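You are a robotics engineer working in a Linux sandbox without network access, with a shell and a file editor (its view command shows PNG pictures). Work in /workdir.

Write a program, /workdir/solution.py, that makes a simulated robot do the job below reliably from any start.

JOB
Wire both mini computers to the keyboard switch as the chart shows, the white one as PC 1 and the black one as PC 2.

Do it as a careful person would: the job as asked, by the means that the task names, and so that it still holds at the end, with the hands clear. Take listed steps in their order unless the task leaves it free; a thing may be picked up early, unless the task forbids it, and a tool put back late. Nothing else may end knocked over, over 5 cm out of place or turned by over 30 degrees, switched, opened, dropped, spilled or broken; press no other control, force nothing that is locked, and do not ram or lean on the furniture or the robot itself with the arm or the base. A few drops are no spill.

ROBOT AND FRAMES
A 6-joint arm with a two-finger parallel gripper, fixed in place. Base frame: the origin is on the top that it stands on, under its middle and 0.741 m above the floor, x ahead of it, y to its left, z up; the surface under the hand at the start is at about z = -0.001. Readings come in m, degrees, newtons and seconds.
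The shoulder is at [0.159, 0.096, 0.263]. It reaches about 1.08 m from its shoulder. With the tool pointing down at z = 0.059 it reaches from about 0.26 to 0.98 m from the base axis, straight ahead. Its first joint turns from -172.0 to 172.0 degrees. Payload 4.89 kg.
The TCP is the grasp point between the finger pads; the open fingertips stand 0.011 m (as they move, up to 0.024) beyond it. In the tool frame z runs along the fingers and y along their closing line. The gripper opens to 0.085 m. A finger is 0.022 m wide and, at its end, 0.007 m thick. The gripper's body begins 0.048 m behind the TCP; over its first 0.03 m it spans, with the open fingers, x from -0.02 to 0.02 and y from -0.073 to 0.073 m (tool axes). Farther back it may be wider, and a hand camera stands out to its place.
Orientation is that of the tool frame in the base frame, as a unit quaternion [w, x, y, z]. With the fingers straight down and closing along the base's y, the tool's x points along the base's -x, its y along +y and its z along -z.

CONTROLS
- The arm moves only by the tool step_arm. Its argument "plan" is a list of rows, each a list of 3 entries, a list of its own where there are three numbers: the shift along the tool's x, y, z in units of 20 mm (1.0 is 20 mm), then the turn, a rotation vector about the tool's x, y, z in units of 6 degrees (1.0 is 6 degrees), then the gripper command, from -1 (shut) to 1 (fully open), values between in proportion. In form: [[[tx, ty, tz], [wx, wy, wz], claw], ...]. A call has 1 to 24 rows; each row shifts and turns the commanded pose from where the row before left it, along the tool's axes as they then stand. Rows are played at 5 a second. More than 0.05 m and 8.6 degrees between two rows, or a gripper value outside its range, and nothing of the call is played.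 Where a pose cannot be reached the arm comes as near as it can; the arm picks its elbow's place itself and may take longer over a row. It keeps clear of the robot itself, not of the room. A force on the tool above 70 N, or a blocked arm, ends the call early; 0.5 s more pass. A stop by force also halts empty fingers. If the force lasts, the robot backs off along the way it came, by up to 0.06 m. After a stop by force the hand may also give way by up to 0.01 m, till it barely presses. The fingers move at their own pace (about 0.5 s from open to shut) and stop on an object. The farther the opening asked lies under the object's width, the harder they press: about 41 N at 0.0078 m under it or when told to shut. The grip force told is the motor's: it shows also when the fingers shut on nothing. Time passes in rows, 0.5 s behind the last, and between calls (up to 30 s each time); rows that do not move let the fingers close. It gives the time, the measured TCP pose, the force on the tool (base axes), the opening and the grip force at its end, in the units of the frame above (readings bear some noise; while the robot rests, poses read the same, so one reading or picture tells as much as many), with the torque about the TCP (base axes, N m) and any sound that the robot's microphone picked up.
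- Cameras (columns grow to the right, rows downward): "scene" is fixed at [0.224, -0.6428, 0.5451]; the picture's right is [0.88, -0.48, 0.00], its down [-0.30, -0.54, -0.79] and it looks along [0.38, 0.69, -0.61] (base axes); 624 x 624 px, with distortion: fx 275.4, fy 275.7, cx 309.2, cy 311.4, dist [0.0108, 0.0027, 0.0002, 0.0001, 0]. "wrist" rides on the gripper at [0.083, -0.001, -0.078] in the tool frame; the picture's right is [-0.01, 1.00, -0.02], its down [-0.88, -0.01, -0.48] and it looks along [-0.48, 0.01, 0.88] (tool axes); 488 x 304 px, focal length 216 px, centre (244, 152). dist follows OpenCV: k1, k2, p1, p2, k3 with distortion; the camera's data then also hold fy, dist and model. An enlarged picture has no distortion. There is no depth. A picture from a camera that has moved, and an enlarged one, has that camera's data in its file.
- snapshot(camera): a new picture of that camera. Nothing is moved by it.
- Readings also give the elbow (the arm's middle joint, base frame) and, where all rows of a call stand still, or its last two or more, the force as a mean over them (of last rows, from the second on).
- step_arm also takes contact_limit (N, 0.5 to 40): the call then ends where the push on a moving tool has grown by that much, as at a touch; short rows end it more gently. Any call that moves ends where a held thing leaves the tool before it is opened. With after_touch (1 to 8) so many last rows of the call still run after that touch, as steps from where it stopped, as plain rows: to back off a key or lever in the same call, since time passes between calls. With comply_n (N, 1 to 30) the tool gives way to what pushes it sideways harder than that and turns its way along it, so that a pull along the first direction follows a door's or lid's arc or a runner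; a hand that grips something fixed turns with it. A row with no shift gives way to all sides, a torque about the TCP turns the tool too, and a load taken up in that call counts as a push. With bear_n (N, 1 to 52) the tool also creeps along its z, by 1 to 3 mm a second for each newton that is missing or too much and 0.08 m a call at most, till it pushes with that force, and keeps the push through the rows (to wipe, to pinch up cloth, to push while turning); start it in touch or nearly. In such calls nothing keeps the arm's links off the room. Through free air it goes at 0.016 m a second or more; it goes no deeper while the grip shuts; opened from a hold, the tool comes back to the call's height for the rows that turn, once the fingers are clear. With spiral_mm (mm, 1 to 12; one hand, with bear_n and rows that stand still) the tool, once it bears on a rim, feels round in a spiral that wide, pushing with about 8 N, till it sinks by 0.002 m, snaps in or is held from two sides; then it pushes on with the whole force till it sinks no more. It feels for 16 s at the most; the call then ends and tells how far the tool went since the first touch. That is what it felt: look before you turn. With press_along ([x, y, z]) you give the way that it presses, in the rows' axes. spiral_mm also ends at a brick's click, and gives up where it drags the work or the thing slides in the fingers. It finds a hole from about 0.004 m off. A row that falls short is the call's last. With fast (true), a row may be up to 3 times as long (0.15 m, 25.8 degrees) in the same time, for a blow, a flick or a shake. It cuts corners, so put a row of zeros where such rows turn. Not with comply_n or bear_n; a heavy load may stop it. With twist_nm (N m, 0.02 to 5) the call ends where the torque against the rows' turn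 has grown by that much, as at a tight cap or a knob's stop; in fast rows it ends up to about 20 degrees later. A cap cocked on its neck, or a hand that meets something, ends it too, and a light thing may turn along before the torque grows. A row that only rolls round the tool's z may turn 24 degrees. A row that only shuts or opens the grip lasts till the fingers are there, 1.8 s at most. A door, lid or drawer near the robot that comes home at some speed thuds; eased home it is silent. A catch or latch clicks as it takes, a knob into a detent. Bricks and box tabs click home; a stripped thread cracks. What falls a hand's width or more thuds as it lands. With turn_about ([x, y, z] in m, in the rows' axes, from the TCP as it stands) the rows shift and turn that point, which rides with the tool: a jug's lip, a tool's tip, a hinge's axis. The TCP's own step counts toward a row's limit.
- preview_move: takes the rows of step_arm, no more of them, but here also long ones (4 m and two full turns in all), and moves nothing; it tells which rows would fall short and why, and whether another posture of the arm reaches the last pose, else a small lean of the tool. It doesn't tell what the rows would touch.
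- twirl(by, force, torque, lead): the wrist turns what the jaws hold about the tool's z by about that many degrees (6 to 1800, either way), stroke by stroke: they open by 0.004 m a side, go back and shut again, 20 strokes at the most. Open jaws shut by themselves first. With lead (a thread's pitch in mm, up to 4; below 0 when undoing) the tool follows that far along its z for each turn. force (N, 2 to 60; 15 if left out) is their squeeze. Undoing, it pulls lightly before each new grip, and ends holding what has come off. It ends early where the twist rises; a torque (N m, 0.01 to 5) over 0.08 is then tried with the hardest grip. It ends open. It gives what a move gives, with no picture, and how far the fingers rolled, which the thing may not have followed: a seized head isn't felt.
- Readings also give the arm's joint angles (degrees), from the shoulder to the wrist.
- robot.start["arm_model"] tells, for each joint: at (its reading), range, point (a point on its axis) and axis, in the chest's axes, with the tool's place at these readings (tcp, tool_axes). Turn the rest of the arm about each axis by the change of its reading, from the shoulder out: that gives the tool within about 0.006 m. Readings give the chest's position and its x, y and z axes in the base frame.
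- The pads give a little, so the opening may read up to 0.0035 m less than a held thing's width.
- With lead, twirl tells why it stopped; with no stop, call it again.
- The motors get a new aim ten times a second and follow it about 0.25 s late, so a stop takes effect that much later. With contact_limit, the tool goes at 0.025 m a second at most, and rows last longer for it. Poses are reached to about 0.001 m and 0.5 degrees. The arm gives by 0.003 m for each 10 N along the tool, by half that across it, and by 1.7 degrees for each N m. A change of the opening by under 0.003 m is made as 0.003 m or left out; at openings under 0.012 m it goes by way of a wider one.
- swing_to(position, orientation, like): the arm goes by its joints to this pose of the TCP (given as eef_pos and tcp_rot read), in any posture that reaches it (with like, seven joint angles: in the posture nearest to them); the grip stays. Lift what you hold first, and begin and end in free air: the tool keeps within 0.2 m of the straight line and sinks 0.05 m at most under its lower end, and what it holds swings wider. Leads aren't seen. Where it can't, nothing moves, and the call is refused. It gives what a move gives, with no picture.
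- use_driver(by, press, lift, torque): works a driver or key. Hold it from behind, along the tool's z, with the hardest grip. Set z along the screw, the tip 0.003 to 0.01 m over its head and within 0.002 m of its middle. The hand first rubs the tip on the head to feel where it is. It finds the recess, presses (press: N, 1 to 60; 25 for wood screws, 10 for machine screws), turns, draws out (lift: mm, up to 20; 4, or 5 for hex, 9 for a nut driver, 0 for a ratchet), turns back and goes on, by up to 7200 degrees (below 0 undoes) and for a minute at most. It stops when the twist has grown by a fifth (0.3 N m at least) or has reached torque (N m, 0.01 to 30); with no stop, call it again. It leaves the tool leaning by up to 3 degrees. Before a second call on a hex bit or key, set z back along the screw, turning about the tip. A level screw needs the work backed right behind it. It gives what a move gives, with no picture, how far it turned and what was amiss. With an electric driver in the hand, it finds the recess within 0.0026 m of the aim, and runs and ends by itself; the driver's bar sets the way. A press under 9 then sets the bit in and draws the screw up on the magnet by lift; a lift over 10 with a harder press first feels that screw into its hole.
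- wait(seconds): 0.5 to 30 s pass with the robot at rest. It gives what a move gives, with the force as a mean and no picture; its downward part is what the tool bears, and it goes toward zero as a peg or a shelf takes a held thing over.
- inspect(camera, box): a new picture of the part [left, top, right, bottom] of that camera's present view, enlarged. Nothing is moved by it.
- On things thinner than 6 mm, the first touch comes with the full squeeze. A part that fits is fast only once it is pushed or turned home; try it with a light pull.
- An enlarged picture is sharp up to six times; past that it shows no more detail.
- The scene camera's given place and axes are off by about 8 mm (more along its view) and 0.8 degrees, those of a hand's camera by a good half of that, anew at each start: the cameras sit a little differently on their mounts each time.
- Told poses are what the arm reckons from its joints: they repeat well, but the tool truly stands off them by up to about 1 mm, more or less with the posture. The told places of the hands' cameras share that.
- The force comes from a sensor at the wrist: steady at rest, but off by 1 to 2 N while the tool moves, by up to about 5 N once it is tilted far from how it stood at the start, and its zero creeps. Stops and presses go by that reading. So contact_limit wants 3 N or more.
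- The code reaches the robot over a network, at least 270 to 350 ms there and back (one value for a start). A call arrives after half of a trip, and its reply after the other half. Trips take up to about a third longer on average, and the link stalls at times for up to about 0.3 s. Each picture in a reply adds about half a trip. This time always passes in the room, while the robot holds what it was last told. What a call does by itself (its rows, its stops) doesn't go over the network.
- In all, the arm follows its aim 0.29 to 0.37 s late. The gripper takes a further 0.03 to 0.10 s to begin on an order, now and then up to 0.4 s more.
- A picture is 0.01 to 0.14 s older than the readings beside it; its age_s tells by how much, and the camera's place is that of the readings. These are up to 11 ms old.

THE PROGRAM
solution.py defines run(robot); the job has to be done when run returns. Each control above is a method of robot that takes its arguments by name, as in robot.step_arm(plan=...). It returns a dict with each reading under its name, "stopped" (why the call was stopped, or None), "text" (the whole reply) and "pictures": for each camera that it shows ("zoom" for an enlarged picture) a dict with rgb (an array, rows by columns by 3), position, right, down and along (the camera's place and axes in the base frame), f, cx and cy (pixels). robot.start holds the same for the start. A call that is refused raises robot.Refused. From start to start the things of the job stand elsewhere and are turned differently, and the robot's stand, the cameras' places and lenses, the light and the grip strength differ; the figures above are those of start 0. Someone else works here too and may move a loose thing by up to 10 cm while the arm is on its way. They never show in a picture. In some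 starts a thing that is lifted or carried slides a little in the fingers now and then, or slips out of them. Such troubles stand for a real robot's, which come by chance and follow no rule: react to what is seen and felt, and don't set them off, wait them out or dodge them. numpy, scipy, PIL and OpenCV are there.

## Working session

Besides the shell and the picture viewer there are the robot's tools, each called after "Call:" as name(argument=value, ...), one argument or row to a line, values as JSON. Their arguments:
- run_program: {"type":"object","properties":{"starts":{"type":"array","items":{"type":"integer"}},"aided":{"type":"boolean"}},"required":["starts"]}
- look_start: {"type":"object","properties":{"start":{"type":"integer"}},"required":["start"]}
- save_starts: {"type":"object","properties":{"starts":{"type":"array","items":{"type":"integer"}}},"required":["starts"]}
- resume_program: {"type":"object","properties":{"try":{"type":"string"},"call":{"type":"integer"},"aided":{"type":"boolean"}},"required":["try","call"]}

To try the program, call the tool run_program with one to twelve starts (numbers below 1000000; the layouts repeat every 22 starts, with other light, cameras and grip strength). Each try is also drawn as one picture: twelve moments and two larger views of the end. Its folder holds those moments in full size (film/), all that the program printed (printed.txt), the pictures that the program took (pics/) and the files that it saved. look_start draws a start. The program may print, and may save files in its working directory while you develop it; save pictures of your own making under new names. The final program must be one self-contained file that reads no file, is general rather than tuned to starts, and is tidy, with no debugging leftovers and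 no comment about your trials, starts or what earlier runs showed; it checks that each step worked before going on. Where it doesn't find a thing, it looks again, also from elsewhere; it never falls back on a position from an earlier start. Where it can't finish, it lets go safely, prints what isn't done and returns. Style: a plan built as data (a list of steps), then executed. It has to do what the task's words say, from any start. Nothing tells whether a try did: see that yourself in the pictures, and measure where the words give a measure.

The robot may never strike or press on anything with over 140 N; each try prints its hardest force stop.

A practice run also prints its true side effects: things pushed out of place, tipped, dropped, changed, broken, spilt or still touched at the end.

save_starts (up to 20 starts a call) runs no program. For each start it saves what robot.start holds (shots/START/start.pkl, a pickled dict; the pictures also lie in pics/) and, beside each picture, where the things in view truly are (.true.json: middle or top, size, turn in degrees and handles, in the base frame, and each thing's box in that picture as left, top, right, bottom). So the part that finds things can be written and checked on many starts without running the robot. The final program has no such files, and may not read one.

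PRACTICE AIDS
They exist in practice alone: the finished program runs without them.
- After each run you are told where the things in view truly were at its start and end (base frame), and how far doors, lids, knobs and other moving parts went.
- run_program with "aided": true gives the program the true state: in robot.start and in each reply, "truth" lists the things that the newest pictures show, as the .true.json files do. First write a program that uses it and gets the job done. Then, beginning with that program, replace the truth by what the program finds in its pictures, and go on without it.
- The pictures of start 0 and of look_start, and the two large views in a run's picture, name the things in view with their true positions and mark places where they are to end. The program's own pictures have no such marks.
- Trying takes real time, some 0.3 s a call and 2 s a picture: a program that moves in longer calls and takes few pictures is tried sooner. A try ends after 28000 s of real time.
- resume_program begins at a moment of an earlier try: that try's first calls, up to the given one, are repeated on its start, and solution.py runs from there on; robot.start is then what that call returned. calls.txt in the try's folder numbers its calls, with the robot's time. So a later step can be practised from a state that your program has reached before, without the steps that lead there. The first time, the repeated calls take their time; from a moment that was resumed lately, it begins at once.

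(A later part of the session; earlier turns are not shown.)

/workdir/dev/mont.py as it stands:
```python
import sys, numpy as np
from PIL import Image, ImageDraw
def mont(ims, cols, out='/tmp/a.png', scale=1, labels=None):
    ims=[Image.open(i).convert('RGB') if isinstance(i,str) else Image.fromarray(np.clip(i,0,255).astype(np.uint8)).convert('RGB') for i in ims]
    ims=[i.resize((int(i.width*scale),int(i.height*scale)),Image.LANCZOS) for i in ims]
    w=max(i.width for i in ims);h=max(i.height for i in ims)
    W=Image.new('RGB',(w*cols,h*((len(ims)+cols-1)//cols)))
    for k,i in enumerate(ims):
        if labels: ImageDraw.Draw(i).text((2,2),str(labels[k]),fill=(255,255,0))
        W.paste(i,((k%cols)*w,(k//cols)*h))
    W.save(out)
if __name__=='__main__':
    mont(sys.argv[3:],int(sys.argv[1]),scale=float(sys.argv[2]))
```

```bash
cd /workdir/dev; ls; wc -l p*.py; cat brief.sh; cat p2_arm.py
```

```text
brief.sh
cal0.pkl
cal0b.pkl
e1.py
e2.py
e3.py
e4.py
e5.py
e6.py
e7.py
e8.py
e9.py
ed.py
geo.py
mk.sh
mont.py
off.py
p1_base.py
p2_arm.py
p3_camera.py
p4_devices.py
p5_leads.py
p6_job.py
p6_old.py.bak
plot.py
q.py
shim.py
sol.py
t1.py
t2.py
t3.py
t4.py
t5.py
t6.py
xlib.py
xlib2.py
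  100 p1_base.py
  203 p2_arm.py
  111 p3_camera.py
  362 p4_devices.py
  284 p5_leads.py
  699 p6_job.py
   13 plot.py
 1772 total
#!/bin/bash
# compact view of a run's log
python3 - "$@" <<'P'
import sys,re
for run in sys.argv[1:]:
    print('#',run); line=''
    for l in open('/workdir/runs/%s/out.txt'%run):
        m=re.match(r'\[(\d+) (\d+)\] (\S+) ?(.*)',l.strip())
        if not m: continue
        i,t,k,r=m.groups(); r=re.sub(r'\s+',' ',r).replace('[ ','[').replace(' ]',']')
        if k=='==' and r.startswith('confirm'): line+=' |'
        elif k=='==': print(line); line='%s/%ss %s:'%(i,t,re.sub(r'connect the |socket of |the | computer','',r))
        elif k=='close': line+=' C%s%s'%(i,re.sub(r' T\[.*\] y\S+','',r))
        elif k=='push': st=[x for x in r.split() if '*' in x]; line+=' P'+((st or r.split() or ['-'])[0 if st else -1]).split(',')[0]+'*'*bool(st)
        elif k=='at': line+='@'+','.join(r.strip('[]').split()[1:])
        elif k=='gap': line+=' G'+r.split()[0].strip('[]')+('' if float(r.split()[2])>0.7 else '?'+r.split()[2])+('(%s)'%r.split()[3][2:] if len(r.split())>3 else '')
        elif k=='hand': line+=' h%s%s'%(r.split()[0],'' if float(r.split()[1])>0.6 else '?')+('' if r.endswith('t90') or ' t' not in r else r[r.rindex(' t')+1:])
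        elif k=='grasp': line+=' '+r
        elif k in('lean','grip','survey','bench','order'): pass
        elif k=='touch': line+='' if float(r.split()[0])<1 else ' touch'+r.split()[0]
        else: line+=' <%s %s %s>'%(i,k,r[:70])
    print(line)
P
# --------------------------------------------------------------------- arm

FULL_OPENING = 0.085
FINGER_END = 0.024
FINGER_ADVANCE = 0.0006
FINGER_HALF_WIDTH = 0.011
FINGER_THICKNESS = 0.007
MOUNTING_PLATE = ((-0.16, -0.22, 0.06), (0.15, 0.13, 0.10))
MAST = ((-0.13, -0.19, 0.1), (-0.05, -0.115, 2))
WRIST_TO_COLUMN = 0.15


def hand_spheres(opening):
    """Rows of x, y, z, radius in the tool frame that fill the hand above its fingertips."""
    rows = [(0.078, 0, -0.088, 0.024), (0.052, 0, -0.108, 0.012)]
    rows += [(0, 0, z, 0.042) for z in (-0.125, -0.155, -0.185)]
    rows += [(-0.046, y, z, 0.013) for y in (-0.008, 0.008) for z in (-0.082, -0.11)]
    for side, x in itertools.product((-1, 1), (-0.008, 0.008)):
        pad = opening / 2
        knuckle, crank = np.array([pad + 0.018, -0.022]), np.array([0.054, -0.069])
        rows += [(x, side * (pad + 0.0035), z, 0.0035) for z in (0.012, 0.0, -0.01)]
        rows += [(x / 4, side * (pad + 0.009), z, 0.005) for z in (0.01, -0.004)]
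        rows += [(x, side * y, z, 0.01) for y, z in np.linspace(knuckle, crank, 5)]
        rows += [(x, side * 0.018, z, 0.012) for z in (-0.03, -0.055, -0.08)]
    return np.array(rows)


class Kinematics:
    """The arm with its elbow up.  A posture is: first joint, the wrist's distance
    and height from the shoulder, and the three wrist angles."""

    def __init__(self, start):
        model = start["arm_model"]
        point, axis = np.array(model["point"]), np.array(model["axis"])
        self.root = point[0] + start["chest position"]
        self.offset = (point[5] - point[0]) @ axis[1]
        self.upper = np.linalg.norm(np.cross(point[3] - point[1], axis[1]))
        self.fore = np.linalg.norm(np.cross(point[4] - point[3], axis[1]))
        self.wrist = abs((point[6] - point[5]) @ axis[5])
        self.hand = (model["tcp"] - point[5]) @ axis[6]
        self.roll_limit = model["range"][6][1]

    def posture(self, pose):
        along = pose.axes[:, 2]
        centre = pose.place - self.hand * along - self.root
        sine = self.offset / max(np.hypot(*centre[:2]), self.offset)
        first = heading_of(centre) - np.degrees(np.arcsin(sine))
        out, side = toward(first), toward(first + 90)
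        link = unit(np.cross(along, side))
        wrist = centre - self.wrist * link
        return np.array([first, wrist @ out, wrist[2], heading_of([link @ out, link[2]]),
                         np.degrees(np.arcsin(along @ side)),
                         heading_of([-link @ pose.axes[:, 0], link @ pose.axes[:, 1]])])

    def pose(self, posture):
        first, distance, height, pitch, sway, roll = posture
        axes = tool_axes(first, pitch) @ turn([sway, 0, 0])
        place = (self.root + distance * toward(first) + self.offset * toward(first + 90)
                 + height * UP + self.wrist * axes[:, 0] + self.hand * axes[:, 2])
        return Pose(place, axes @ turn([0, 0, roll + 180]))

    def reach_margin(self, posture):
        _, distance, height, _, _, roll = posture
        return min(np.hypot(max(distance, 0), max(height - 0.02, 0)) - WRIST_TO_COLUMN,
                   self.upper + self.fore - 0.012 - np.hypot(distance, height),
                   (self.roll_limit - 3 - abs(roll)) * 0.01)

    def link_spheres(self, posture):
        first, distance, height, pitch, _, _ = posture
        out, side = toward(first), self.offset * toward(first + 90)
        span = np.hypot(distance, height)
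        cosine = (span ** 2 + self.upper ** 2 - self.fore ** 2) / (2 * span * self.upper)
        rise = np.arctan2(height, distance) + np.arccos(np.clip(cosine, -1, 1))
        elbow = self.upper * (np.cos(rise) * out + np.sin(rise) * UP)
        wrist = distance * out + height * UP
        centre = wrist + side + self.wrist * tool_axes(first, pitch)[:, 0]
        places = np.vstack([np.linspace(side + 0.4 * elbow, side + elbow, 5),
                            np.linspace(elbow, wrist, 6), wrist + side, centre,
                            np.linspace(elbow - side / 10, elbow + 1.15 * side, 4)])
        return np.column_stack([places + self.root, np.full(len(places), 0.055)])


class Arm:
    """Keeps the commanded pose, knows the obstacles and moves between them."""

    def __init__(self, robot):
        self.robot = robot
        self.model = Kinematics(robot.start)
        base = Pose(np.zeros(3), np.eye(3))
        self.obstacles = {"plate": (base, *MOUNTING_PLATE), "mast": (base, *MAST)}
        self.claw = 1.0
        self.heard = []
        self.note(robot.start)
        self.aim = self.pose

    def note(self, reply):
        w, x, y, z = reply["tcp_rot"]
        self.pose = Pose(np.array(reply["eef_pos"]), Rotation.from_quat([x, y, z, w]).as_matrix())
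        self.force = np.array(reply.get("mean force") or reply["force"])
        self.opening = reply["opening"]
        if reply.get("heard"):
            self.heard.append(str(reply["heard"]))

    def snapped(self):
        return any("snap" in sound or "click" in sound for sound in self.heard)

    def clearance(self, pose, opening=None):
        """Least room that arm and hand have at a pose; below zero it cannot be taken."""
        posture = self.model.posture(pose)
        hand = hand_spheres(self.opening if opening is None else opening)
        hand[:, :3] = pose.out(hand[:, :3])
        spheres = np.vstack([hand, self.model.link_spheres(posture)])
        column = hand[:, :3] - self.model.root
        column[:, 2] = np.maximum(column[:, 2] - 0.02, 0)
        rooms = [self.model.reach_margin(posture),
                 (np.linalg.norm(column, axis=1) - hand[:, 3]).min() - 0.076]
        for frame, low, high in self.obstacles.values():
            rooms.append((box_distance(frame.into(spheres[:, :3]), low, high) - spheres[:, 3]).min())
        return min(rooms)

    def rows(self, poses):
        return [[(here.into(there.place) / 0.02).tolist(),
                 (turn_between(here.axes, there.axes) / 6).tolist(), self.claw]
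                for here, there in zip([self.aim] + poses, poses)]

    def follow(self, poses, **options):
        """Goes through the poses; returns False if a force or a block ended it early."""
        for index in range(0, len(poses), 24):
            part = poses[index:index + 24]
            try:
                reply = self.robot.step_arm(plan=self.rows(part), **options)
            except self.robot.Refused as reason:
                raise Failed(f"a move was refused ({reason})") from reason
            self.note(reply)
            if reply["stopped"]:
                self.aim = self.pose if "measured" in reply["stopped"] else self.nearest_on(part)
                return False
            self.aim = part[-1]
        return True

    def nearest_on(self, poses):
        """The pose on the way through the poses that is nearest to where the tool stands."""
        way = [pose for ends in zip([self.aim] + poses, poses) for pose in self.line(*ends, 0.1 * MM)]
        return min(way, key=lambda pose: np.linalg.norm(pose.place - self.pose.place))

    def line(self, start, goal, step):
        swing = turn_between(start.axes, goal.axes)
        shift = goal.place - start.place
        count = int(max(np.linalg.norm(shift) / step, np.linalg.norm(swing) / 7)) + 1
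        return [Pose(start.place + part * shift, start.axes @ turn(part * swing))
                for part in np.arange(1, count + 1) / count]

    def arc(self, start, goal, step):
        """Poses from start to goal along which the posture changes evenly."""
        ends = self.model.posture(start), self.model.posture(goal)
        rough = [self.model.pose(posture) for posture in np.linspace(*ends, 9)]
        rate = max(max(np.linalg.norm(b.place - a.place) / step,
                       np.linalg.norm(turn_between(a.axes, b.axes)) / 7)
                   for a, b in zip(rough, rough[1:]))
        between = np.linspace(*ends, int(8 * rate) + 2)[1:-1]
        return [self.model.pose(posture) for posture in between] + [goal]

    def route(self, goal, step):
        """The lowest way to the goal that keeps clear, or None."""
        needed = min(0.01, self.clearance(self.aim) - 2 * MM, self.clearance(goal) - 2 * MM)
        lowest = min(self.aim.place[2], goal.place[2])
        heights = lowest + np.array([0, 0.03, 0.06, 0.1, 0.15, 0.22, 0.3])
        for height, way in itertools.product(heights, (self.line, self.arc)):
            start, end = (pose.shifted(UP * max(height - pose.place[2], 0))
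                          for pose in (self.aim, goal))
            poses = way(start, end, step)
            if start.place[2] > self.aim.place[2]:
                poses = self.line(self.aim, start, step) + poses
            if end.place[2] > goal.place[2]:
                poses += self.line(end, goal, step)
            if all(self.clearance(pose) >= needed for pose in poses):
                return poses
        return None

    def travel(self, goal, step=0.035, **options):
        poses = self.route(goal, step)
        if poses is None:
            raise Failed("no clear way for the arm")
        if not self.follow(poses, **options) or np.linalg.norm(self.pose.place - goal.place) > 0.01:
            raise Failed("the arm did not get through")
        self.settle()

    def settle(self):
        """Moves are relative, so the commanded pose creeps; in free air the reading corrects it."""
        self.aim = Pose(self.aim.place + 0.6 * (self.pose.place - self.aim.place),
                        self.aim.axes @ turn(0.3 * turn_between(self.aim.axes, self.pose.axes)))

    def slide(self, goal, step=0.01, **options):
        return self.follow(self.line(self.aim, goal, step), **options)

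    def grip(self, opening):
        self.claw = float(np.clip(2 * opening / FULL_OPENING - 1, -1, 1))
        self.follow([self.aim])

    def rest(self):
        self.note(self.robot.wait(seconds=0.5))
```

```bash
cd /workdir/dev; cat p6_job.py
```

```text
# -------------------------------------------------------------------- hand
# A hold is the tool's pose in the frame of the plug that it takes.  A gap is
# how far a plug stands off its place in the socket.

LEANS = (12, 18, 24, 28, 32, 36, 40, 45, 50)
LEAST_ROOM = 0.003
EASY_WRIST_DISTANCE = 0.17
ABOVE_CORDS = 0.055
CORD_REACH = 0.22
STAGING = (-0.07, 0, 0.02)
AIM_OFFSETS = ((0, 0), (0, -1.5), (0, 1.5), (1.8, 0), (-1.8, 0))
AIM_TWISTS = ((0, -3, 0), (0, 3, 0), (3.5, 0, 0), (-3.5, 0, 0))
IN_MOUTH = 0.0061
ENTERED = 0.0042
STIFFNESS = 3000
GIVE_PER_NEWTON = 0.045 * MM
SNAG_FORCE = 8
PROBING_FORCE = 15
GRIPPED_FORCE = 24
HOME_FORCE = 55


def tip_pose(frame, lean, opening, level):
    """The tool with its pads about a frame's origin and its lowest corner at a level."""
    axes = tool_axes(0, lean)
    pose = frame @ Pose((0.008 * axes[0, 2] - MM, 0, 0) - axes[:, 2] * FINGER_END, axes)
    half = np.array([FINGER_HALF_WIDTH, opening / 2 + FINGER_THICKNESS, 0])
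    return pose.shifted(UP * (level - pose.out(box_corners(-half, half) + UP * FINGER_END)[:, 2].min()))


def plain_hold(plug, lean):
    """The hold on a plug that was taken as it lay flat on the table."""
    return tip_pose(Pose(), lean, plug.size[1], -plug.size[2] / 2)


def diagonal_hold(plug, side, lean):
    """A hold on two opposite edges of a plug that stands free in a socket."""
    axes = turn([side * (heading_of(plug.size[1:]) - 2), 0, 0]) @ tool_axes(0, lean)
    return Pose(-axes[:, 2] * (FINGER_END - 0.008), axes)


def pushing_hold(plug, roll, lean):
    """The fingertips' front corners on the back of the body, either side of the sleeve."""
    axes = turn([roll, 0, 0]) @ tool_axes(0, lean)
    back = (-plug.size[0] / 2, 0, -0.5 * MM)
    return Pose(back - axes @ (FINGER_HALF_WIDTH, 0, FINGER_END), axes)


class Hand:
    """Picks plugs up, carries them and pushes them into sockets."""

    def __init__(self, arm, camera, bench):
        self.arm, self.camera, self.bench = arm, camera, bench
        self.plug = None
        self.hold = None
        self.held_width = None
        self.free_force = None

    def reaches(self, pose, opening, approach=UP * ABOVE_CORDS):
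        return all(self.arm.clearance(pose.shifted(approach * part), opening) > LEAST_ROOM
                   for part in (0, 0.5, 1))

    def reaches_socket(self, socket, hold):
        home = Plug.seated(self.bench, socket)
        return all(self.reaches(home.pose @ hold, home.size[1] + 0.009, home.pose.axes @ approach)
                   for approach in (STAGING, (-0.015, 0, 0), (-0.01, 0, 0.025)))

    def leans_for(self, socket):
        """The leans of the hand, upright ones first unless they fold the arm tightly."""
        home = Plug.seated(self.bench, socket)

        def strain(lean):
            distance = self.arm.model.posture(home.pose @ plain_hold(home, lean))[1]
            return lean + 500 * max(EASY_WRIST_DISTANCE - distance, 0)

        return sorted(LEANS, key=strain)

    def holds_for(self, socket):
        """The plain holds with which a plug can go into a socket."""
        holds = (plain_hold(Plug.seated(self.bench, socket), lean) for lean in LEANS)
        return [hold for hold in holds if self.reaches_socket(socket, hold)]

    def move(self, goal, step=0.01, **options):
        if not self.arm.slide(goal, step, **options):
            raise Failed("the hand met something or lost its load")
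        self.arm.settle()

    def grip_at(self, goal, opening, to_table):
        """Comes down on a pose and shuts the fingers.  If they are to reach the table, they
        feel for it first; gives how much higher than expected it is."""
        arm, rise = self.arm, 0
        arm.grip(opening)
        arm.travel(goal.shifted(UP * ABOVE_CORDS))
        heights = np.append(np.linspace(ABOVE_CORDS, 0.003, 11)[1:],
                            np.arange(2, -4 if to_table else -0.1, -0.5) * MM)
        arm.follow([goal.shifted(UP * height) for height in heights], contact_limit=4)
        log('touch %.1f F%.1f' % ((arm.pose.place - goal.place)[2] / MM, arm.force[2]))  #DEV
        if (arm.pose.place - goal.place)[2] > 0.0025:
            raise Failed("something lay under a finger")
        if to_table:
            rise = (arm.pose.place - goal.place)[2] + FINGER_ADVANCE
            arm.slide(goal.shifted(UP * (rise + 0.7 * MM)))
        arm.grip(0)
        arm.rest()
        return rise

    def pick(self, plug, goal, opening):
        """Takes a plug by its body and lifts it."""
        arm = self.arm
        rise = self.grip_at(goal, opening, to_table=True)
        log('grip rise %.1f F%.1f open %.1f (%.1f) %.0fN' % (rise / MM, arm.force[2], arm.opening / MM, plug.size[1] / MM, SPY.log[-1][2]['gripper_force']))  #DEV
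        if not -0.0025 < arm.opening - plug.size[1] < 0.0012:
            raise Failed("the fingers did not close squarely on the plug")
        between = arm.pose.into(plug.pose.place + UP * rise) * (1, 0, 1)
        self.hold = Pose(between, goal.axes.T @ plug.pose.axes).inverse()
        self.plug, self.held_width = plug, arm.opening
        if abs(self.look_in_hand() or 0) > 0.003:
            self.plug = None
            raise Failed("the plug was not where it had been seen")
        depth = -self.bench.frame.into(plug.pose.place)[1]
        away = -toward(self.bench.inward) * np.clip(0.05 - depth, 0, 0.015)
        self.move(arm.aim.shifted(UP * ABOVE_CORDS + away), contact_limit=SNAG_FORCE)

    def look_in_hand(self):
        """Corrects the hold from a picture; gives by how much, or None if the plug is hidden."""
        plug = replace(self.plug, pose=self.arm.pose @ self.hold.inverse())
        view = self.camera.picture(plug.surroundings(0.012))
        pose, share = fit_plug([view], plug, (0,), beside_sleeve)
        dev_hand(self, view, plug, pose, share)  #DEV
        if share < 0.6:
            return None
        self.hold = pose.inverse() @ self.arm.pose
        return plug.pose.into(pose.place)[0]

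    def carry_to(self, socket):
        """Brings the held plug before a socket and checks that it sits as it was taken."""
        home = Plug.seated(self.bench, socket).pose
        self.arm.travel(home @ self.hold.shifted(STAGING), 0.02, contact_limit=SNAG_FORCE)
        self.arm.rest()
        shift = self.look_in_hand()
        if shift is None or abs(shift) > 0.001:
            raise Failed("the plug slid in the fingers")

    def tare(self):
        self.arm.rest()
        self.arm.heard.clear()
        self.free_force = self.arm.force

    def push(self, home, inward, gap, limit):
        """Pushes toward a pose from a gap before it, giving way sideways: lightly while the
        plug finds the hole and once it has snapped, else up to the limit.  Then eases off,
        and returns the gap that is left."""
        arm, left, missing = self.arm, gap, PROBING_FORCE
        trace = ''  #DEV
        while missing > 1 and left > -0.004 and gap > -0.03:
            gap -= np.clip(missing / STIFFNESS, 0.001, 0.004)
            goal = home.shifted(-inward * gap)
            if not arm.follow(arm.line(arm.aim, goal, 0.0012) + [goal] * 3):
                break
            force = arm.force - self.free_force
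            pushing, left = -force @ inward, (home.place - arm.pose.place) @ inward
            home = home.shifted((force + pushing * inward) * GIVE_PER_NEWTON)
            missing = (PROBING_FORCE if arm.snapped() or (self.plug and left > ENTERED) else limit) - pushing
            trace += ' %.1f/%.0f,%.0f,%.0f' % (left / MM, pushing, force @ np.cross(UP, inward), force[2]) + '*' * arm.snapped()  #DEV
        log('push' + trace)  #DEV
        arm.slide(home.shifted(-inward * (left + MM)), 0.003)
        return left

    def feed(self, socket, aim, gap):
        """Pushes the held plug, with the tool aimed at a pose in the socket's frame.  Gives the
        gap that is left and the aim as the socket has guided it."""
        inward = socket.pose.axes[:, 0]
        left = self.push(socket.pose @ aim, inward, gap, GRIPPED_FORCE)
        log('at', np.round(Plug.seated(self.bench, socket).pose.into((self.arm.pose @ self.hold.inverse()).place) / MM, 1))  #DEV
        return left, socket.pose.inverse() @ self.arm.aim.shifted(inward * (left + MM))

    def insert(self, socket):
        """Puts the held plug into a socket, feeling for the hole; tells whether it snapped."""
        arm = self.arm
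        self.carry_to(socket)
        home = socket.pose.inverse() @ Plug.seated(self.bench, socket).pose @ self.hold
        left = gap = TONGUE + 0.002
        for offset in AIM_OFFSETS:
            aim = home.shifted(np.array((0, *offset)) * MM)
            for before in (gap + 0.005, gap):
                self.move(socket.pose @ aim.shifted((-before, 0, 0)), 0.007)
            self.tare()
            if abs(arm.opening - self.held_width) > 0.5 * MM:
                break
            left, aim = self.feed(socket, aim, gap)
            if left < IN_MOUTH:
                break
        for twist in AIM_TWISTS:
            if ENTERED < left < IN_MOUTH:
                twisted = Pose(axes=turn(twist)) @ aim
                arm.slide(socket.pose @ twisted.shifted((-left - MM, 0, 0)))
                left, _ = self.feed(socket, twisted, left + MM)
        if left > ENTERED:
            self.move(arm.aim.shifted(socket.pose.axes @ (-0.01, 0, 0)), 0.002)
            self.move(socket.pose @ home.shifted(STAGING))
            raise Failed("the plug did not go in")
        self.release(arm.opening + 0.009)
        return arm.snapped()

    def release(self, opening):
        """Opens the fingers a little and takes them out of the cords' reach.  If a cord is felt
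        to hang in them, they open wide and turn to shed it."""
        arm = self.arm
        arm.grip(opening)
        self.plug = None
        arm.slide(arm.aim.shifted(unit(UP - arm.aim.axes[:, 2]) * 0.03), 0.008)
        top = arm.aim.shifted(UP * max(self.bench.table + CORD_REACH - arm.aim.place[2], 0))
        for swing in (0, 30, -30, 60, -60):
            if arm.slide(top, 0.02, contact_limit=5):
                return
            log('snag', arm.force, arm.pose.place)  #DEV
            slack = arm.aim.shifted(-UP * 0.015)
            arm.slide(slack)
            turned = Pose(slack.place, level_axes(swing) @ top.axes)
            if arm.clearance(turned, FULL_OPENING) > LEAST_ROOM:
                arm.grip(FULL_OPENING)
                arm.slide(turned, contact_limit=SNAG_FORCE)

    def take_from(self, socket, hold):
        """Draws the plug out of a socket with a new hold."""
        arm, plug = self.arm, Plug.seated(self.bench, socket)
        goal = plug.pose @ hold
        arm.grip(plug.size[1] + 0.014)
        arm.travel(goal.shifted(-goal.axes[:, 2] * 0.03))
        self.move(goal, 0.005, contact_limit=SNAG_FORCE)
        arm.grip(0)
        self.plug, self.hold = plug, plug.pose.inverse() @ arm.pose
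        self.move(goal.shifted(plug.pose.axes @ (-0.022, 0, 0)), 0.0015)
        self.held_width = arm.opening
        self.move(goal.shifted(plug.pose.axes @ STAGING))
        arm.rest()
        self.look_in_hand()

    def press_home(self, socket):
        """Pushes on the back of a plug that is in its socket; tells whether it snapped."""
        arm, plug = self.arm, Plug.seated(self.bench, socket)
        inward, gap = socket.pose.axes[:, 0], TONGUE + 0.001
        holds = (pushing_hold(plug, roll, lean)
                 for roll in (0, 10, -10, 20, -20, 30, -30) for lean in (25, 32, 40, 50))
        hold = next((hold for hold in holds if self.reaches_socket(socket, hold)), None)
        if hold is None:
            raise Failed("the back of the plug cannot be reached")
        behind = (plug.pose @ hold).shifted(-inward * gap)
        arm.grip(0.02)
        arm.travel(behind.shifted(UP * 0.025))
        self.move(behind, 0.005, contact_limit=SNAG_FORCE)
        arm.grip(0.009)
        self.tare()
        self.push(plug.pose @ hold, inward, gap, HOME_FORCE)
        arm.slide(arm.aim.shifted(-inward * 0.003), 0.002)
        self.release(0.02)
        return arm.snapped()

    def put_down(self, goal):
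        """Lays what is held down at a pose, or short of it if the cord allows no more."""
        arm = self.arm
        arm.follow(arm.route(goal.shifted(UP * ABOVE_CORDS), 0.02) or [], contact_limit=SNAG_FORCE)
        arm.slide(arm.aim.shifted(UP * (goal.place - arm.aim.place)[2]), 0.004, contact_limit=4)
        self.release(arm.opening + 0.012)


# ------------------------------------------------------------------ layout

CONNECTIONS = ({"the white computer", "PC 1"}, {"the black computer", "PC 2"})
LEAD_AREA = ((-0.5, -0.38, 0.005), (0.55, 0.04, 0.005))
OVERVIEWS = ((0.02, 0, 0.55), (-0.1, 15, 0.55), (0.15, -12, 0.55), (0.02, 25, 0.6))
LEAST_VISIBLE_ROLL = 7
HANGING_STEPS = 14


class Layout:
    """Finds the leads, and keeps track of which plugs are in their sockets."""

    def __init__(self, arm, camera, bench):
        self.arm, self.camera, self.bench = arm, camera, bench
        self.partner = {a: b for a, b in itertools.permutations(bench.sockets, 2)
                        if a.colour == b.colour and {a.device, b.device} in CONNECTIONS}
        self.seated = {}
        self.home = set()
        self.loose = []
        self.overview = None

    def note_seated(self, socket):
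        plug = self.seated[socket] = Plug.seated(self.bench, socket)
        self.arm.obstacles[socket] = (plug.pose, -plug.size / 2 - (SLEEVE, 0, 0), plug.size / 2)

    def note_empty(self, socket):
        self.seated.pop(socket, None)
        self.arm.obstacles.pop(socket, None)
        self.home.discard(socket)

    def gap_at(self, socket):
        """How far the plug in a socket stands off the front, or None if there is none."""
        plug = Plug.seated(self.bench, socket)
        for swing, slant in ((0, 8), (25, 25)):
            self.camera.face(plug.pose.place, self.bench.inward + swing, slant, 0.24)
            view = self.camera.picture(plug.surroundings(0.015))
            pose, share = fit_plug([view], plug, (0, 1, 5), but_the_front)
            log('gap', np.round(plug.pose.into(pose.place) / MM, 1)[:2], round(share, 2), dev_truth(plug.pose))  #DEV
            if share > 0.5:
                return -plug.pose.into(pose.place)[0]
        return None

    def may_pair(self, plug, mate):
        if plug.socket and (mate.socket or self.partner[plug.socket] in self.seated):
            return self.partner[plug.socket] is mate.socket
        return True

    def survey(self):
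        """Finds all eight plugs and their cords, looking from elsewhere if need be."""
        bench = self.bench
        halves = [box_corners((left, -0.35, 0), (right, 0.02, 0))
                  for left, right in ((LEAD_AREA[0][0], 0.05), (0, LEAD_AREA[1][0]))]
        missing, self.loose = list(PLUG_BODIES), []
        for along, slant, distance in OVERVIEWS:
            self.camera.face(bench.frame.out((along, -0.16, 0)), bench.inward, slant, distance)
< truncated lines 322-398 >
...                or tilted.place[2] > plug.pose.place[2] + 1.5 * MM):
            plug.pose = tilted
        return closeup


# ------------------------------------------------------------------ wiring

WORK_AREA = ((-0.32, -0.26, -1), (0.42, -0.06, 1))
OVER_CORDS = 0.005
SLACK = 0.06


class Wiring:
    """Carries out the steps of the plan."""

    def __init__(self, arm, camera, bench):
        self.arm, self.bench = arm, bench
        self.hand = Hand(arm, camera, bench)
        self.layout = Layout(arm, camera, bench)
        self.picked_at = []
        self.moved_at = []

    def grasp_for(self, plug, socket, closeup):
        """Tool pose and opening that take a plug as it lies so that it can go into a socket."""
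        if plug.pose.axes[2, 2] < np.cos(np.radians(18)) or closeup.covers(plug):
            return None
        for opening in closeup.openings(plug.pose, plug.size[1]):
            for lean in self.hand.leans_for(socket):
                goal = tip_pose(plug.pose, lean, opening, self.bench.table)
                if self.hand.reaches(goal, opening) and (
                        plug.on_edge or self.hand.reaches_socket(socket, plug.pose.inverse() @ goal)):
                    self.dev = 'L%d g%.1f' % (lean, (opening - plug.size[1]) * 500)  #DEV
                    return goal, opening
        return None

    def hindrance(self, socket):
        """Low for a socket that is best served next: its plug lies free, its cord will lie on
        no other plug, or it needs the room that later plugs will take."""
        plug = self.layout.plug_for(socket)
        if plug is None:
            return 0 if socket in self.layout.seated else 20
        if not self.hand.holds_for(socket):
            return -5
        blocked = self.grasp_for(plug, socket, self.layout.overview) is None
        depth = -self.bench.frame.into(plug.pose.place)[1]
        return self.layout.disturbance(plug, socket) + 0.7 * blocked + depth

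    def suits(self, spot, plug, holds):
        """Whether a plug could lie at a pose and be taken from there with one of the holds."""
        return (box_distance(self.bench.frame.into(spot.place), *WORK_AREA) < 0
                and not (plug.mate.socket
                         and np.linalg.norm(spot.place - plug.mate.tail) > CORD_LENGTH - SLACK)
                and any(self.hand.reaches((spot @ hold).shifted(-UP * 2 * MM), 0.04) for hold in holds))

    def free_spots(self, plug, socket):
        """Poses on the open table for a plug, the roomiest and nearest first."""
        overview, holds = self.layout.overview, self.hand.holds_for(socket)
        room, spots = overview.room_for(plug), []
        for back, aside in itertools.product(np.arange(0.07, 0.25, 0.015), np.arange(-0.3, 0.3, 0.015)):
            place = np.append(socket.pose.out((-back, aside, 0))[:2], self.bench.table + plug.size[2] / 2)
            spot = Pose(place, socket.pose.axes)
            body, *cord = overview.read(room, spot.out([(-0.02 * i, 0, 0) for i in range(5)]))
            way = np.linalg.norm(place - plug.pose.place) + np.linalg.norm(place - socket.pose.place)
            spots.append((0.05 * way - min(body, 0.035) - 0.5 * min(*cord, 0.012), spot))
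        spots.sort(key=lambda pair: pair[0])
        return (spot for _, spot in spots if self.suits(spot, plug, holds))

    def set_aside(self, plug, socket, hold):
        """Lays the held plug on the open table, from a tilt if it has to tip over."""
        rolls = (45, -45) if plug.on_edge else (0, 25, -25)
        goals = (spot @ Pose(UP * (0.007 if roll else 0.0015), turn([roll, 0, 0])) @ hold
                 for spot in self.free_spots(plug, socket) for roll in rolls)
        beneath = self.arm.aim.shifted(-UP * ABOVE_CORDS)
        goal = next((goal for goal in goals if self.hand.reaches(goal, self.arm.opening + 0.012)), beneath)
        log('aside', np.round(self.bench.frame.into(goal.place)[:2], 3), 'beneath' * (goal is beneath))  #DEV
        self.hand.put_down(goal)

    def handles(self, plug, closeup):
        """Places at which a lead can be gripped to move its plug, from the plug outward.  Each
        is its distance along the lead, its frame, the openings that fit and the fingers' level."""
        table, overview = self.bench.table, self.layout.overview
        level = Pose(plug.pose.place, level_axes(plug.pose.heading))
        behind = plug.size[0] / 2 + FINGER_HALF_WIDTH + 0.002
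        if not closeup.covers(plug):
            yield 0, level, closeup.openings(level, plug.size[1], closeup.high), table + OVER_CORDS
            sleeve = level.shifted(-level.axes[:, 0] * behind)
            yield behind, sleeve, closeup.cord_openings(sleeve, plug.colour), table
        for index in range(2, int(0.6 * len(plug.cord))):
            frame = Pose(plug.cord[index], level_axes(heading_of(plug.cord[index - 1] - plug.cord[index + 1])))
            yield behind + index * CORD_STEP, frame, overview.cord_openings(frame, plug.colour), table

    def drag_ends(self, plug, socket, along, frame):
        """Where a point of the cord could be drawn to so that the plug follows into the open."""
        overview, holds = self.layout.overview, self.hand.holds_for(socket)
        hanging = [point for seated in self.layout.seated.values() if seated.cord is not None
                   for point in seated.cord[:HANGING_STEPS]]
        room, ends = overview.room_for(plug), []
        for swing, way in itertools.product(range(-60, 61, 20), (0.03, 0.05, 0.07, 0.1, 0.13)):
            axes = level_axes(heading_of(plug.pose.place - frame.place) + swing)
            spot = Pose(plug.pose.place - axes[:, 0] * way, axes)
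            end = Pose(np.append(spot.out((-along, 0, 0))[:2], frame.place[2]), axes)
            path = np.linspace(frame.place, end.place, 10)
            crosses = any(np.linalg.norm(path - point, axis=1).min() < 0.01 for point in hanging)
            cost = (0.06 * way + 5e-5 * abs(swing) + 0.015 * crosses
                    - min(overview.read(room, [spot.place])[0], 0.035))
            taut = plug.mate.socket and np.linalg.norm(end.place - plug.mate.tail) > CORD_LENGTH - along - SLACK / 2
            if not taut and self.bench.frame.into(end.place)[1] > LEAD_AREA[0][1]:
                ends.append((cost, spot, end))
        ends.sort(key=lambda option: option[0])
        return (end for _, spot, end in ends if self.suits(spot, plug, holds))

    def lead_grips(self, plug, socket, closeup):
        """Ways to move a plug that have not been tried: the handle's distance along the lead and
        its frame, the tool in that frame, the opening, and where the frame is to be drawn to."""
        for along, frame, openings, level in self.handles(plug, closeup):
            for opening, lean, facing in itertools.product(openings, (0, 15), (0, 180)):
                goal = tip_pose(frame @ Pose(axes=level_axes(facing)), lean, opening, level)
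                if is_near(frame.place, self.moved_at, 0.012) or not self.hand.reaches(goal, opening):
                    continue
                grip = frame.inverse() @ goal
                ends = [frame @ Pose((-along, 0, 0))] if along < 0.035 else self.drag_ends(plug, socket, along, frame)
                end = next((end for end in ends if self.hand.reaches(end @ grip, opening)), None)
                if end is not None:
                    yield along, frame, grip, opening, end

    def free_up(self, plug, socket, closeup):
        """Moves a plug that cannot be taken as it lies to the open table."""
        hand, arm = self.hand, self.arm
        for along, frame, grip, opening, end in self.lead_grips(plug, socket, closeup):
            self.moved_at.append(frame.place)
            by_cord = along > 0.035
            log('free up', round(along, 3), np.round(self.bench.frame.into([frame.place, end.place])[:, :2].ravel(), 3))  #DEV
            if by_cord:
                _, around = self.layout.view_from_above(frame.place, (frame @ grip).heading)
                frame = around.centred_on_cord(frame, plug.colour)
                opening = next(iter(around.cord_openings(frame, plug.colour)), None)
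                if opening is None:
                    continue
            hand.grip_at(frame @ grip, opening, to_table=along > 0)
            if arm.opening < MM:
                raise Failed("the fingers missed the lead")
            hand.move((frame @ grip).shifted(UP * 0.012), 0.005)
            arm.slide((end @ grip).shifted(UP * 0.012), contact_limit=SNAG_FORCE)
            if by_cord:
                arm.slide(arm.aim.shifted(-UP * 0.009), 0.004, contact_limit=4)
                return hand.release(0.018)
            arm.slide(arm.aim.shifted(UP * (ABOVE_CORDS - 0.012)), contact_limit=SNAG_FORCE)
            return self.set_aside(plug, socket, grip.shifted((-along, 0, 0)))
        self.picked_at.clear()
        self.moved_at.clear()
        raise Failed("the plug cannot be freed")

    def fetch(self, socket, first):
        """Ends with the right plug for a socket in the hand, held so that it can go into first."""
        for _ in range(4):
            plug = self.layout.plug_for(socket)
            if plug is None:
                raise Failed("its plug was not found")
            closeup = self.layout.look_closely(plug)
            grasp = self.grasp_for(plug, first, closeup)
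            if grasp is None or is_near(plug.pose.place, self.picked_at, 0.003):
                self.free_up(plug, first, closeup)
            else:
                log('grasp', self.dev)  #DEV
                self.picked_at.append(plug.pose.place)
                self.hand.pick(plug, *grasp)
                self.picked_at.pop()
                if not plug.on_edge:
                    return plug
                self.set_aside(plug, first, self.hand.hold)
            self.layout.survey()
        raise Failed("the plug could not be brought into the open")

    def way_round(self, socket):
        """For a socket that the upright hand cannot reach: a free socket in which the plug
        can be taken anew, and the rolled hold for that."""
        spare = [other for other in self.bench.sockets if other.colour == socket.colour
                 and other not in self.layout.seated and self.hand.holds_for(other)]
        spare.sort(key=lambda other: np.linalg.norm(other.pose.place - socket.pose.place))
        for other, lean, side in itertools.product(spare, LEANS[1:], (1, -1)):
            hold = diagonal_hold(Plug.seated(self.bench, socket), side, lean)
            if self.hand.reaches_socket(socket, hold) and self.hand.reaches_socket(other, hold):
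                return other, hold
        raise Failed("the hand cannot reach the socket")

    def connect(self, socket):
        """Step: brings the right plug into a socket."""
        hand, layout = self.hand, self.layout
        if socket not in layout.seated:
            first, hold = (socket, None) if hand.holds_for(socket) else self.way_round(socket)
            plug = self.fetch(socket, first)
            try:
                snapped = hand.insert(first)
                if hold is not None:
                    hand.take_from(first, hold)
                    snapped = hand.insert(socket)
            except Failed:
                if hand.plug is not None and self.arm.opening > MM:
                    self.set_aside(plug, first, hand.hold)
                raise
            layout.note_seated(socket)
            if snapped:
                layout.home.add(socket)
        self.confirm(socket)

    def confirm(self, socket):
        """Step: makes sure that the plug in a socket is fully home."""
        layout = self.layout
        gap = layout.gap_at(socket)
        if gap is not None and gap < 0.0015 and socket in layout.home:
            return
        layout.note_empty(socket)
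        if gap is None:
            raise Failed("the socket is empty")
        try:
            snapped = self.hand.press_home(socket)
        finally:
            layout.note_seated(socket)
        gap = layout.gap_at(socket)
        if gap is None or gap > (0.0015 if snapped else 0.0008):
            raise Failed("the plug is not fully home")
        layout.home.add(socket)

    def let_go(self):
        """Eases the hand off whatever it is at, lays down what it holds and lifts it clear."""
        arm = self.arm
        arm.slide(arm.pose)
        if self.hand.plug is not None and arm.opening > MM:
            arm.slide(arm.aim.shifted(-UP * ABOVE_CORDS), 0.004, contact_limit=4)
        self.hand.release(max(arm.opening + 0.008, 0.02))


# -------------------------------------------------------------------- plan

TRIES = {"connect": 6, "confirm": 1}
ROUNDS = 3


@dataclass(eq=False)
class Step:
    action: str
    socket: Socket
    failures: int = 0


def build_plan(layout):
    """A plug for each socket that has none yet, then a last check of them all."""
    sockets = layout.bench.sockets
    return ([Step("connect", socket) for socket in sockets if socket not in layout.home]
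            + [Step("confirm", socket) for socket in sockets])


def next_step(plan, wiring):
    """The plugs may go in in any order, so the way that the leads now lie decides it."""
    connections = [step for step in plan if step.action == "connect"]
    if not connections:
        return plan[0]
    wiring.layout.survey()
    log('order', ' '.join('%d:%.2f' % (wiring.bench.sockets.index(step.socket), wiring.hindrance(step.socket)) for step in connections))  #DEV
    return min(connections, key=lambda step: wiring.hindrance(step.socket) + 0.1 * step.failures ** 2)


def execute(plan, wiring):
    while plan:
        step = next_step(plan, wiring)
        try:
            log('==', step.action, step.socket)  #DEV
            getattr(wiring, step.action)(step.socket)
        except Failed as reason:
            print(f"{step.socket}: {reason}")
            log('!!', reason)  #DEV
            wiring.let_go()
            step.failures += 1
            if step.failures < TRIES[step.action]:
                continue
        plan.remove(step)


def run(robot):
    arm = Arm(robot)
    camera = HandCamera(robot, arm)
    try:
        bench = find_switch(robot, arm, camera)
        BenchSurvey(arm, camera, bench).run()
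    except Failed as reason:
        print(f"Not done: nothing is wired, as {reason}.")
        return
    dev_bench(bench, camera)  #DEV
    wiring = Wiring(arm, camera, bench)
    for _ in range(ROUNDS):
        try:
            execute(build_plan(wiring.layout), wiring)
        except Failed as reason:
            print(f"The leads could not be looked at: {reason}")
        wiring.let_go()
        left_open = [str(socket) for socket in bench.sockets if socket not in wiring.layout.home]
        if not left_open:
            dev_end(wiring)  #DEV
            print("Done: all eight plugs are home.")
            return
    dev_end(wiring)  #DEV
    print(f"Not done: {', '.join(left_open)}.")
```

```bash
cd /workdir/dev; sed -n 318,402p p6_job.py; cat off.py; cat ed.py
```

```text
                  for left, right in ((LEAD_AREA[0][0], 0.05), (0, LEAD_AREA[1][0]))]
        missing, self.loose = list(PLUG_BODIES), []
        for along, slant, distance in OVERVIEWS:
            self.camera.face(bench.frame.out((along, -0.16, 0)), bench.inward, slant, distance)
            self.arm.grip(FULL_OPENING)
            views = [self.camera.picture(bench.frame.out(half)) for half in halves]
            overview = self.overview = TableMap(bench, views, LEAD_AREA, 1.5 * MM)
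            for socket, plug in list(self.seated.items()):
                if not overview.shows(plug) and self.gap_at(socket) is None:
                    self.note_empty(socket)
            for colour in list(missing):
                seated = [plug for plug in self.seated.values() if plug.colour == colour]
                loose = overview.loose_plugs(colour, seated)[:4 - len(seated)]
                if len(seated + loose) == 4:
                    overview.pair_up(seated + loose, self.may_pair)
                    self.loose += loose
                    missing.remove(colour)
                dev_survey(self, seated + loose)  #DEV
            if not missing:
                break
        self.overview.mark_tongues(self.loose)

    def plug_for(self, socket):
        """The far end of the lead in the partner socket; else, of the free lead on the
        socket's side, the end that leaves its loop uncrossed.  None if it was not found."""
        partner = self.partner[socket]
        plugs = [plug for plug in self.loose if plug.colour == socket.colour
                 and plug.mate.socket is (partner if partner in self.seated else None)]
        if len(plugs) < 2:
            return next(iter(plugs), None)
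        right = self.bench.frame.axes[:, 0]
        side = self.bench.frame.into(socket.pose.place)[0]
        plug = max(plugs, key=lambda plug: side * (plug.pose.place + plug.mate.pose.place) @ right)
        anticlockwise = np.cross(plug.cord, np.roll(plug.cord, -1, axis=0))[:, 2].sum() > 0
        on_left = (partner.pose.place - socket.pose.place) @ right > 0
        return plug if anticlockwise == on_left else plug.mate

    def disturbance(self, plug, socket):
        """How much the other loose plugs would be swept or covered if one went to a socket."""
        home = Plug.seated(self.bench, socket)
        before, after = loop_between(plug, plug.mate), loop_between(home, plug.mate)
        swept = np.linspace(before, after, 8)[1:, 8:24].reshape(-1, 3)

        def nearness(other, points, radius):
            return max(1 - np.linalg.norm((points - other.pose.place)[:, :2], axis=1).min() / radius, 0)

        return sum(3 * nearness(other, after[:16], 0.045) + nearness(other, swept, 0.03)
                   + 3 * nearness(other, np.array([home.pose.place, home.tail]), 0.07)
                   for other in self.loose if other is not plug)

    def view_from_above(self, place, heading, aside=0):
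        """A picture of the table about a place, and the map of it."""
        bench = self.bench
        heading = bench.inward + np.clip(wrap(heading - bench.inward), -60, 60)
        self.camera.face(place + aside, heading, 0, 0.2, sight=24)
        view = self.camera.picture(Pose(place, level_axes(heading)).out(strips(-0.045, 0.045, 0.04, 0.04)))
        middle = np.append(bench.frame.into(place)[:2], 0.002)
        return view, TableMap(bench, [view], (middle - (0.06, 0.06, 0), middle + (0.06, 0.06, 0)), MM)

    def look_closely(self, plug):
        """Measures a loose plug's place and tilt from beside and above; gives the map about it."""
        place = plug.pose.place
        right, inward, _ = self.bench.frame.axes.T
        aside = toward(plug.pose.heading + 90) * 0.13
        aside *= np.sign(aside @ (right * np.sign(0.2 - self.bench.frame.into(place)[0]) - 8 * inward))
        (side, side_map), (top, closeup) = (self.view_from_above(place, plug.pose.heading, shift)
                                            for shift in (aside, 0))
        closeup.mark_hanging(side_map)
        closeup.mark_tongues(other for other in self.loose if other is not plug)
        seen = next((seen for seen in closeup.loose_plugs(plug.colour, self.seated.values())
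                     if np.linalg.norm(seen.pose.place - place) < 0.014), None)
        if seen is None:
            raise Failed("the plug has been moved")
        plug.size = seen.size
        plug.pose, _ = fit_plug([top], seen, (0, 1, 5))
        tilted, share = fit_plug([side, top], plug, range(6))
        dev_close(self, plug, seen, tilted, share, closeup)  #DEV
        if abs(turn_between(plug.pose.axes, tilted.axes)[0]) < LEAST_VISIBLE_ROLL:
            tilted, share = fit_plug([side, top], plug, (0, 1, 2, 4, 5))
        if share > 0.6 and (tilted.axes[2, 2] < np.cos(np.radians(2))
                            or tilted.place[2] > plug.pose.place[2] + 1.5 * MM):
            plug.pose = tilted
        return closeup


import pickle, sys
sys.path.insert(0,'/workdir/dev')
from sol import *
from mont import mont
np.set_printoptions(suppress=True,linewidth=200,precision=4)
def load(s):
    d='/workdir/runs/%s_start%d/'%('011' if s in (5,6,8) else '007',s)
    log=pickle.load(open(d+'log.pkl','rb')); place,axes,scale,pts,me=pickle.load(open(d+'bench.pkl','rb'))
    b=Bench(Pose(place,axes),scale); on=BenchSurvey.SIDES==0; b.fit(BenchSurvey.NOMINAL[on],pts[on])
    for i,p in enumerate(pts[6:]): b.sockets.append(Socket(['the white computer','PC 1','PC 2','the black computer'][i//2],['red','blue'][i%2],Pose(p,level_axes(b.inward))))
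    ins=[o for n,k,o in log if n=='inspect'][-5:]
    views=[View(o['pictures']['zoom'],me) for o in ins]
    tr={}
    for o in [log[0][2]]+ins:
        for t in o['truth']:
            if 'plug' in t['name']: tr[tuple(np.round(t['centre'],2))]=t
    return b,views,list(tr.values()),log
def loadrun(name):
    d='/workdir/runs/%s/'%name
    log=pickle.load(open(d+'log.pkl','rb')); place,axes,scale,mid,socks,me=pickle.load(open(d+'bench.pkl','rb'))
    b=Bench(Pose(place,axes),scale,mid,[Socket(a,c,Pose(p,x)) for a,c,p,x in socks])
    return b,log,lambda i:View(log[i][2]['pictures']['zoom'],me)
def pose_at(log,i):
    while 'eef_pos' not in log[i][2]: i-=1
    o=log[i][2]; w,x,y,z=o['tcp_rot']; return Pose(np.array(o['eef_pos']),Rotation.from_quat([x,y,z,w]).as_matrix())
def show(log,*idx):
    for i in idx:
        n,k,o=log[i]; print(i,n,len(k.get('plan',[])),{a:b for a,b in k.items() if a!='plan'},[o.get(a) for a in ('stopped','time','eef_pos','force','opening','gripper_force','heard')])
def why(arm,pose,opening=0.03):
    posture=arm.model.posture(pose); hand=hand_spheres(opening); hand[:,:3]=pose.out(hand[:,:3]); sp=np.vstack([hand,arm.model.link_spheres(posture)])
    r={'reach':arm.model.reach_margin(posture)}
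    for k,(f,lo,hi) in arm.obstacles.items():
        d=box_distance(f.into(sp[:,:3]),lo,hi)-sp[:,3]; r[(str(k),int(d.argmin()),len(hand))]=d.min()
    k=min(r,key=r.get); return np.round(posture,2),k,round(r[k]*1000,1),round(arm.clearance(pose,opening)*1000,1)
def rig(run):
    b,log,V=loadrun(run)
    class R: start=log[0][2]
    arm=Arm(R); arm.obstacles.update(b.obstacles()); cam=HandCamera(R,arm)
    return b,log,V,arm,Wiring(arm,cam,b)
def tr(log,i0,i1,s,j=False):
    ref=pose_at(log,i0)
    for i in range(i0,i1):
        n,k,o=log[i]
        if 'force' not in o: continue
        p=pose_at(log,i); ax=s.pose.axes
        print(i,n[:4],len(k.get('plan',[])),o['time'],np.round(s.pose.into(p.place)*1000,1),np.round(ref.axes@turn_between(ref.axes,p.axes)@ax,1),np.round(np.array(o['force'])@ax,1),np.round(np.array(o['moment'])@ax,2),o['opening'],o['joint angles'] if j else '')
def sub(f,a,b):
    s=open(f).read(); assert s.count(a)==1,(f,a[:60],s.count(a)); open(f,'w').write(s.replace(a,b))
def between(f,a,b,new):
    s=open(f).read(); i=s.index(a); j=s.index(b,i+1) if b else len(s); open(f,'w').write(s[:i]+new+s[j:])
```

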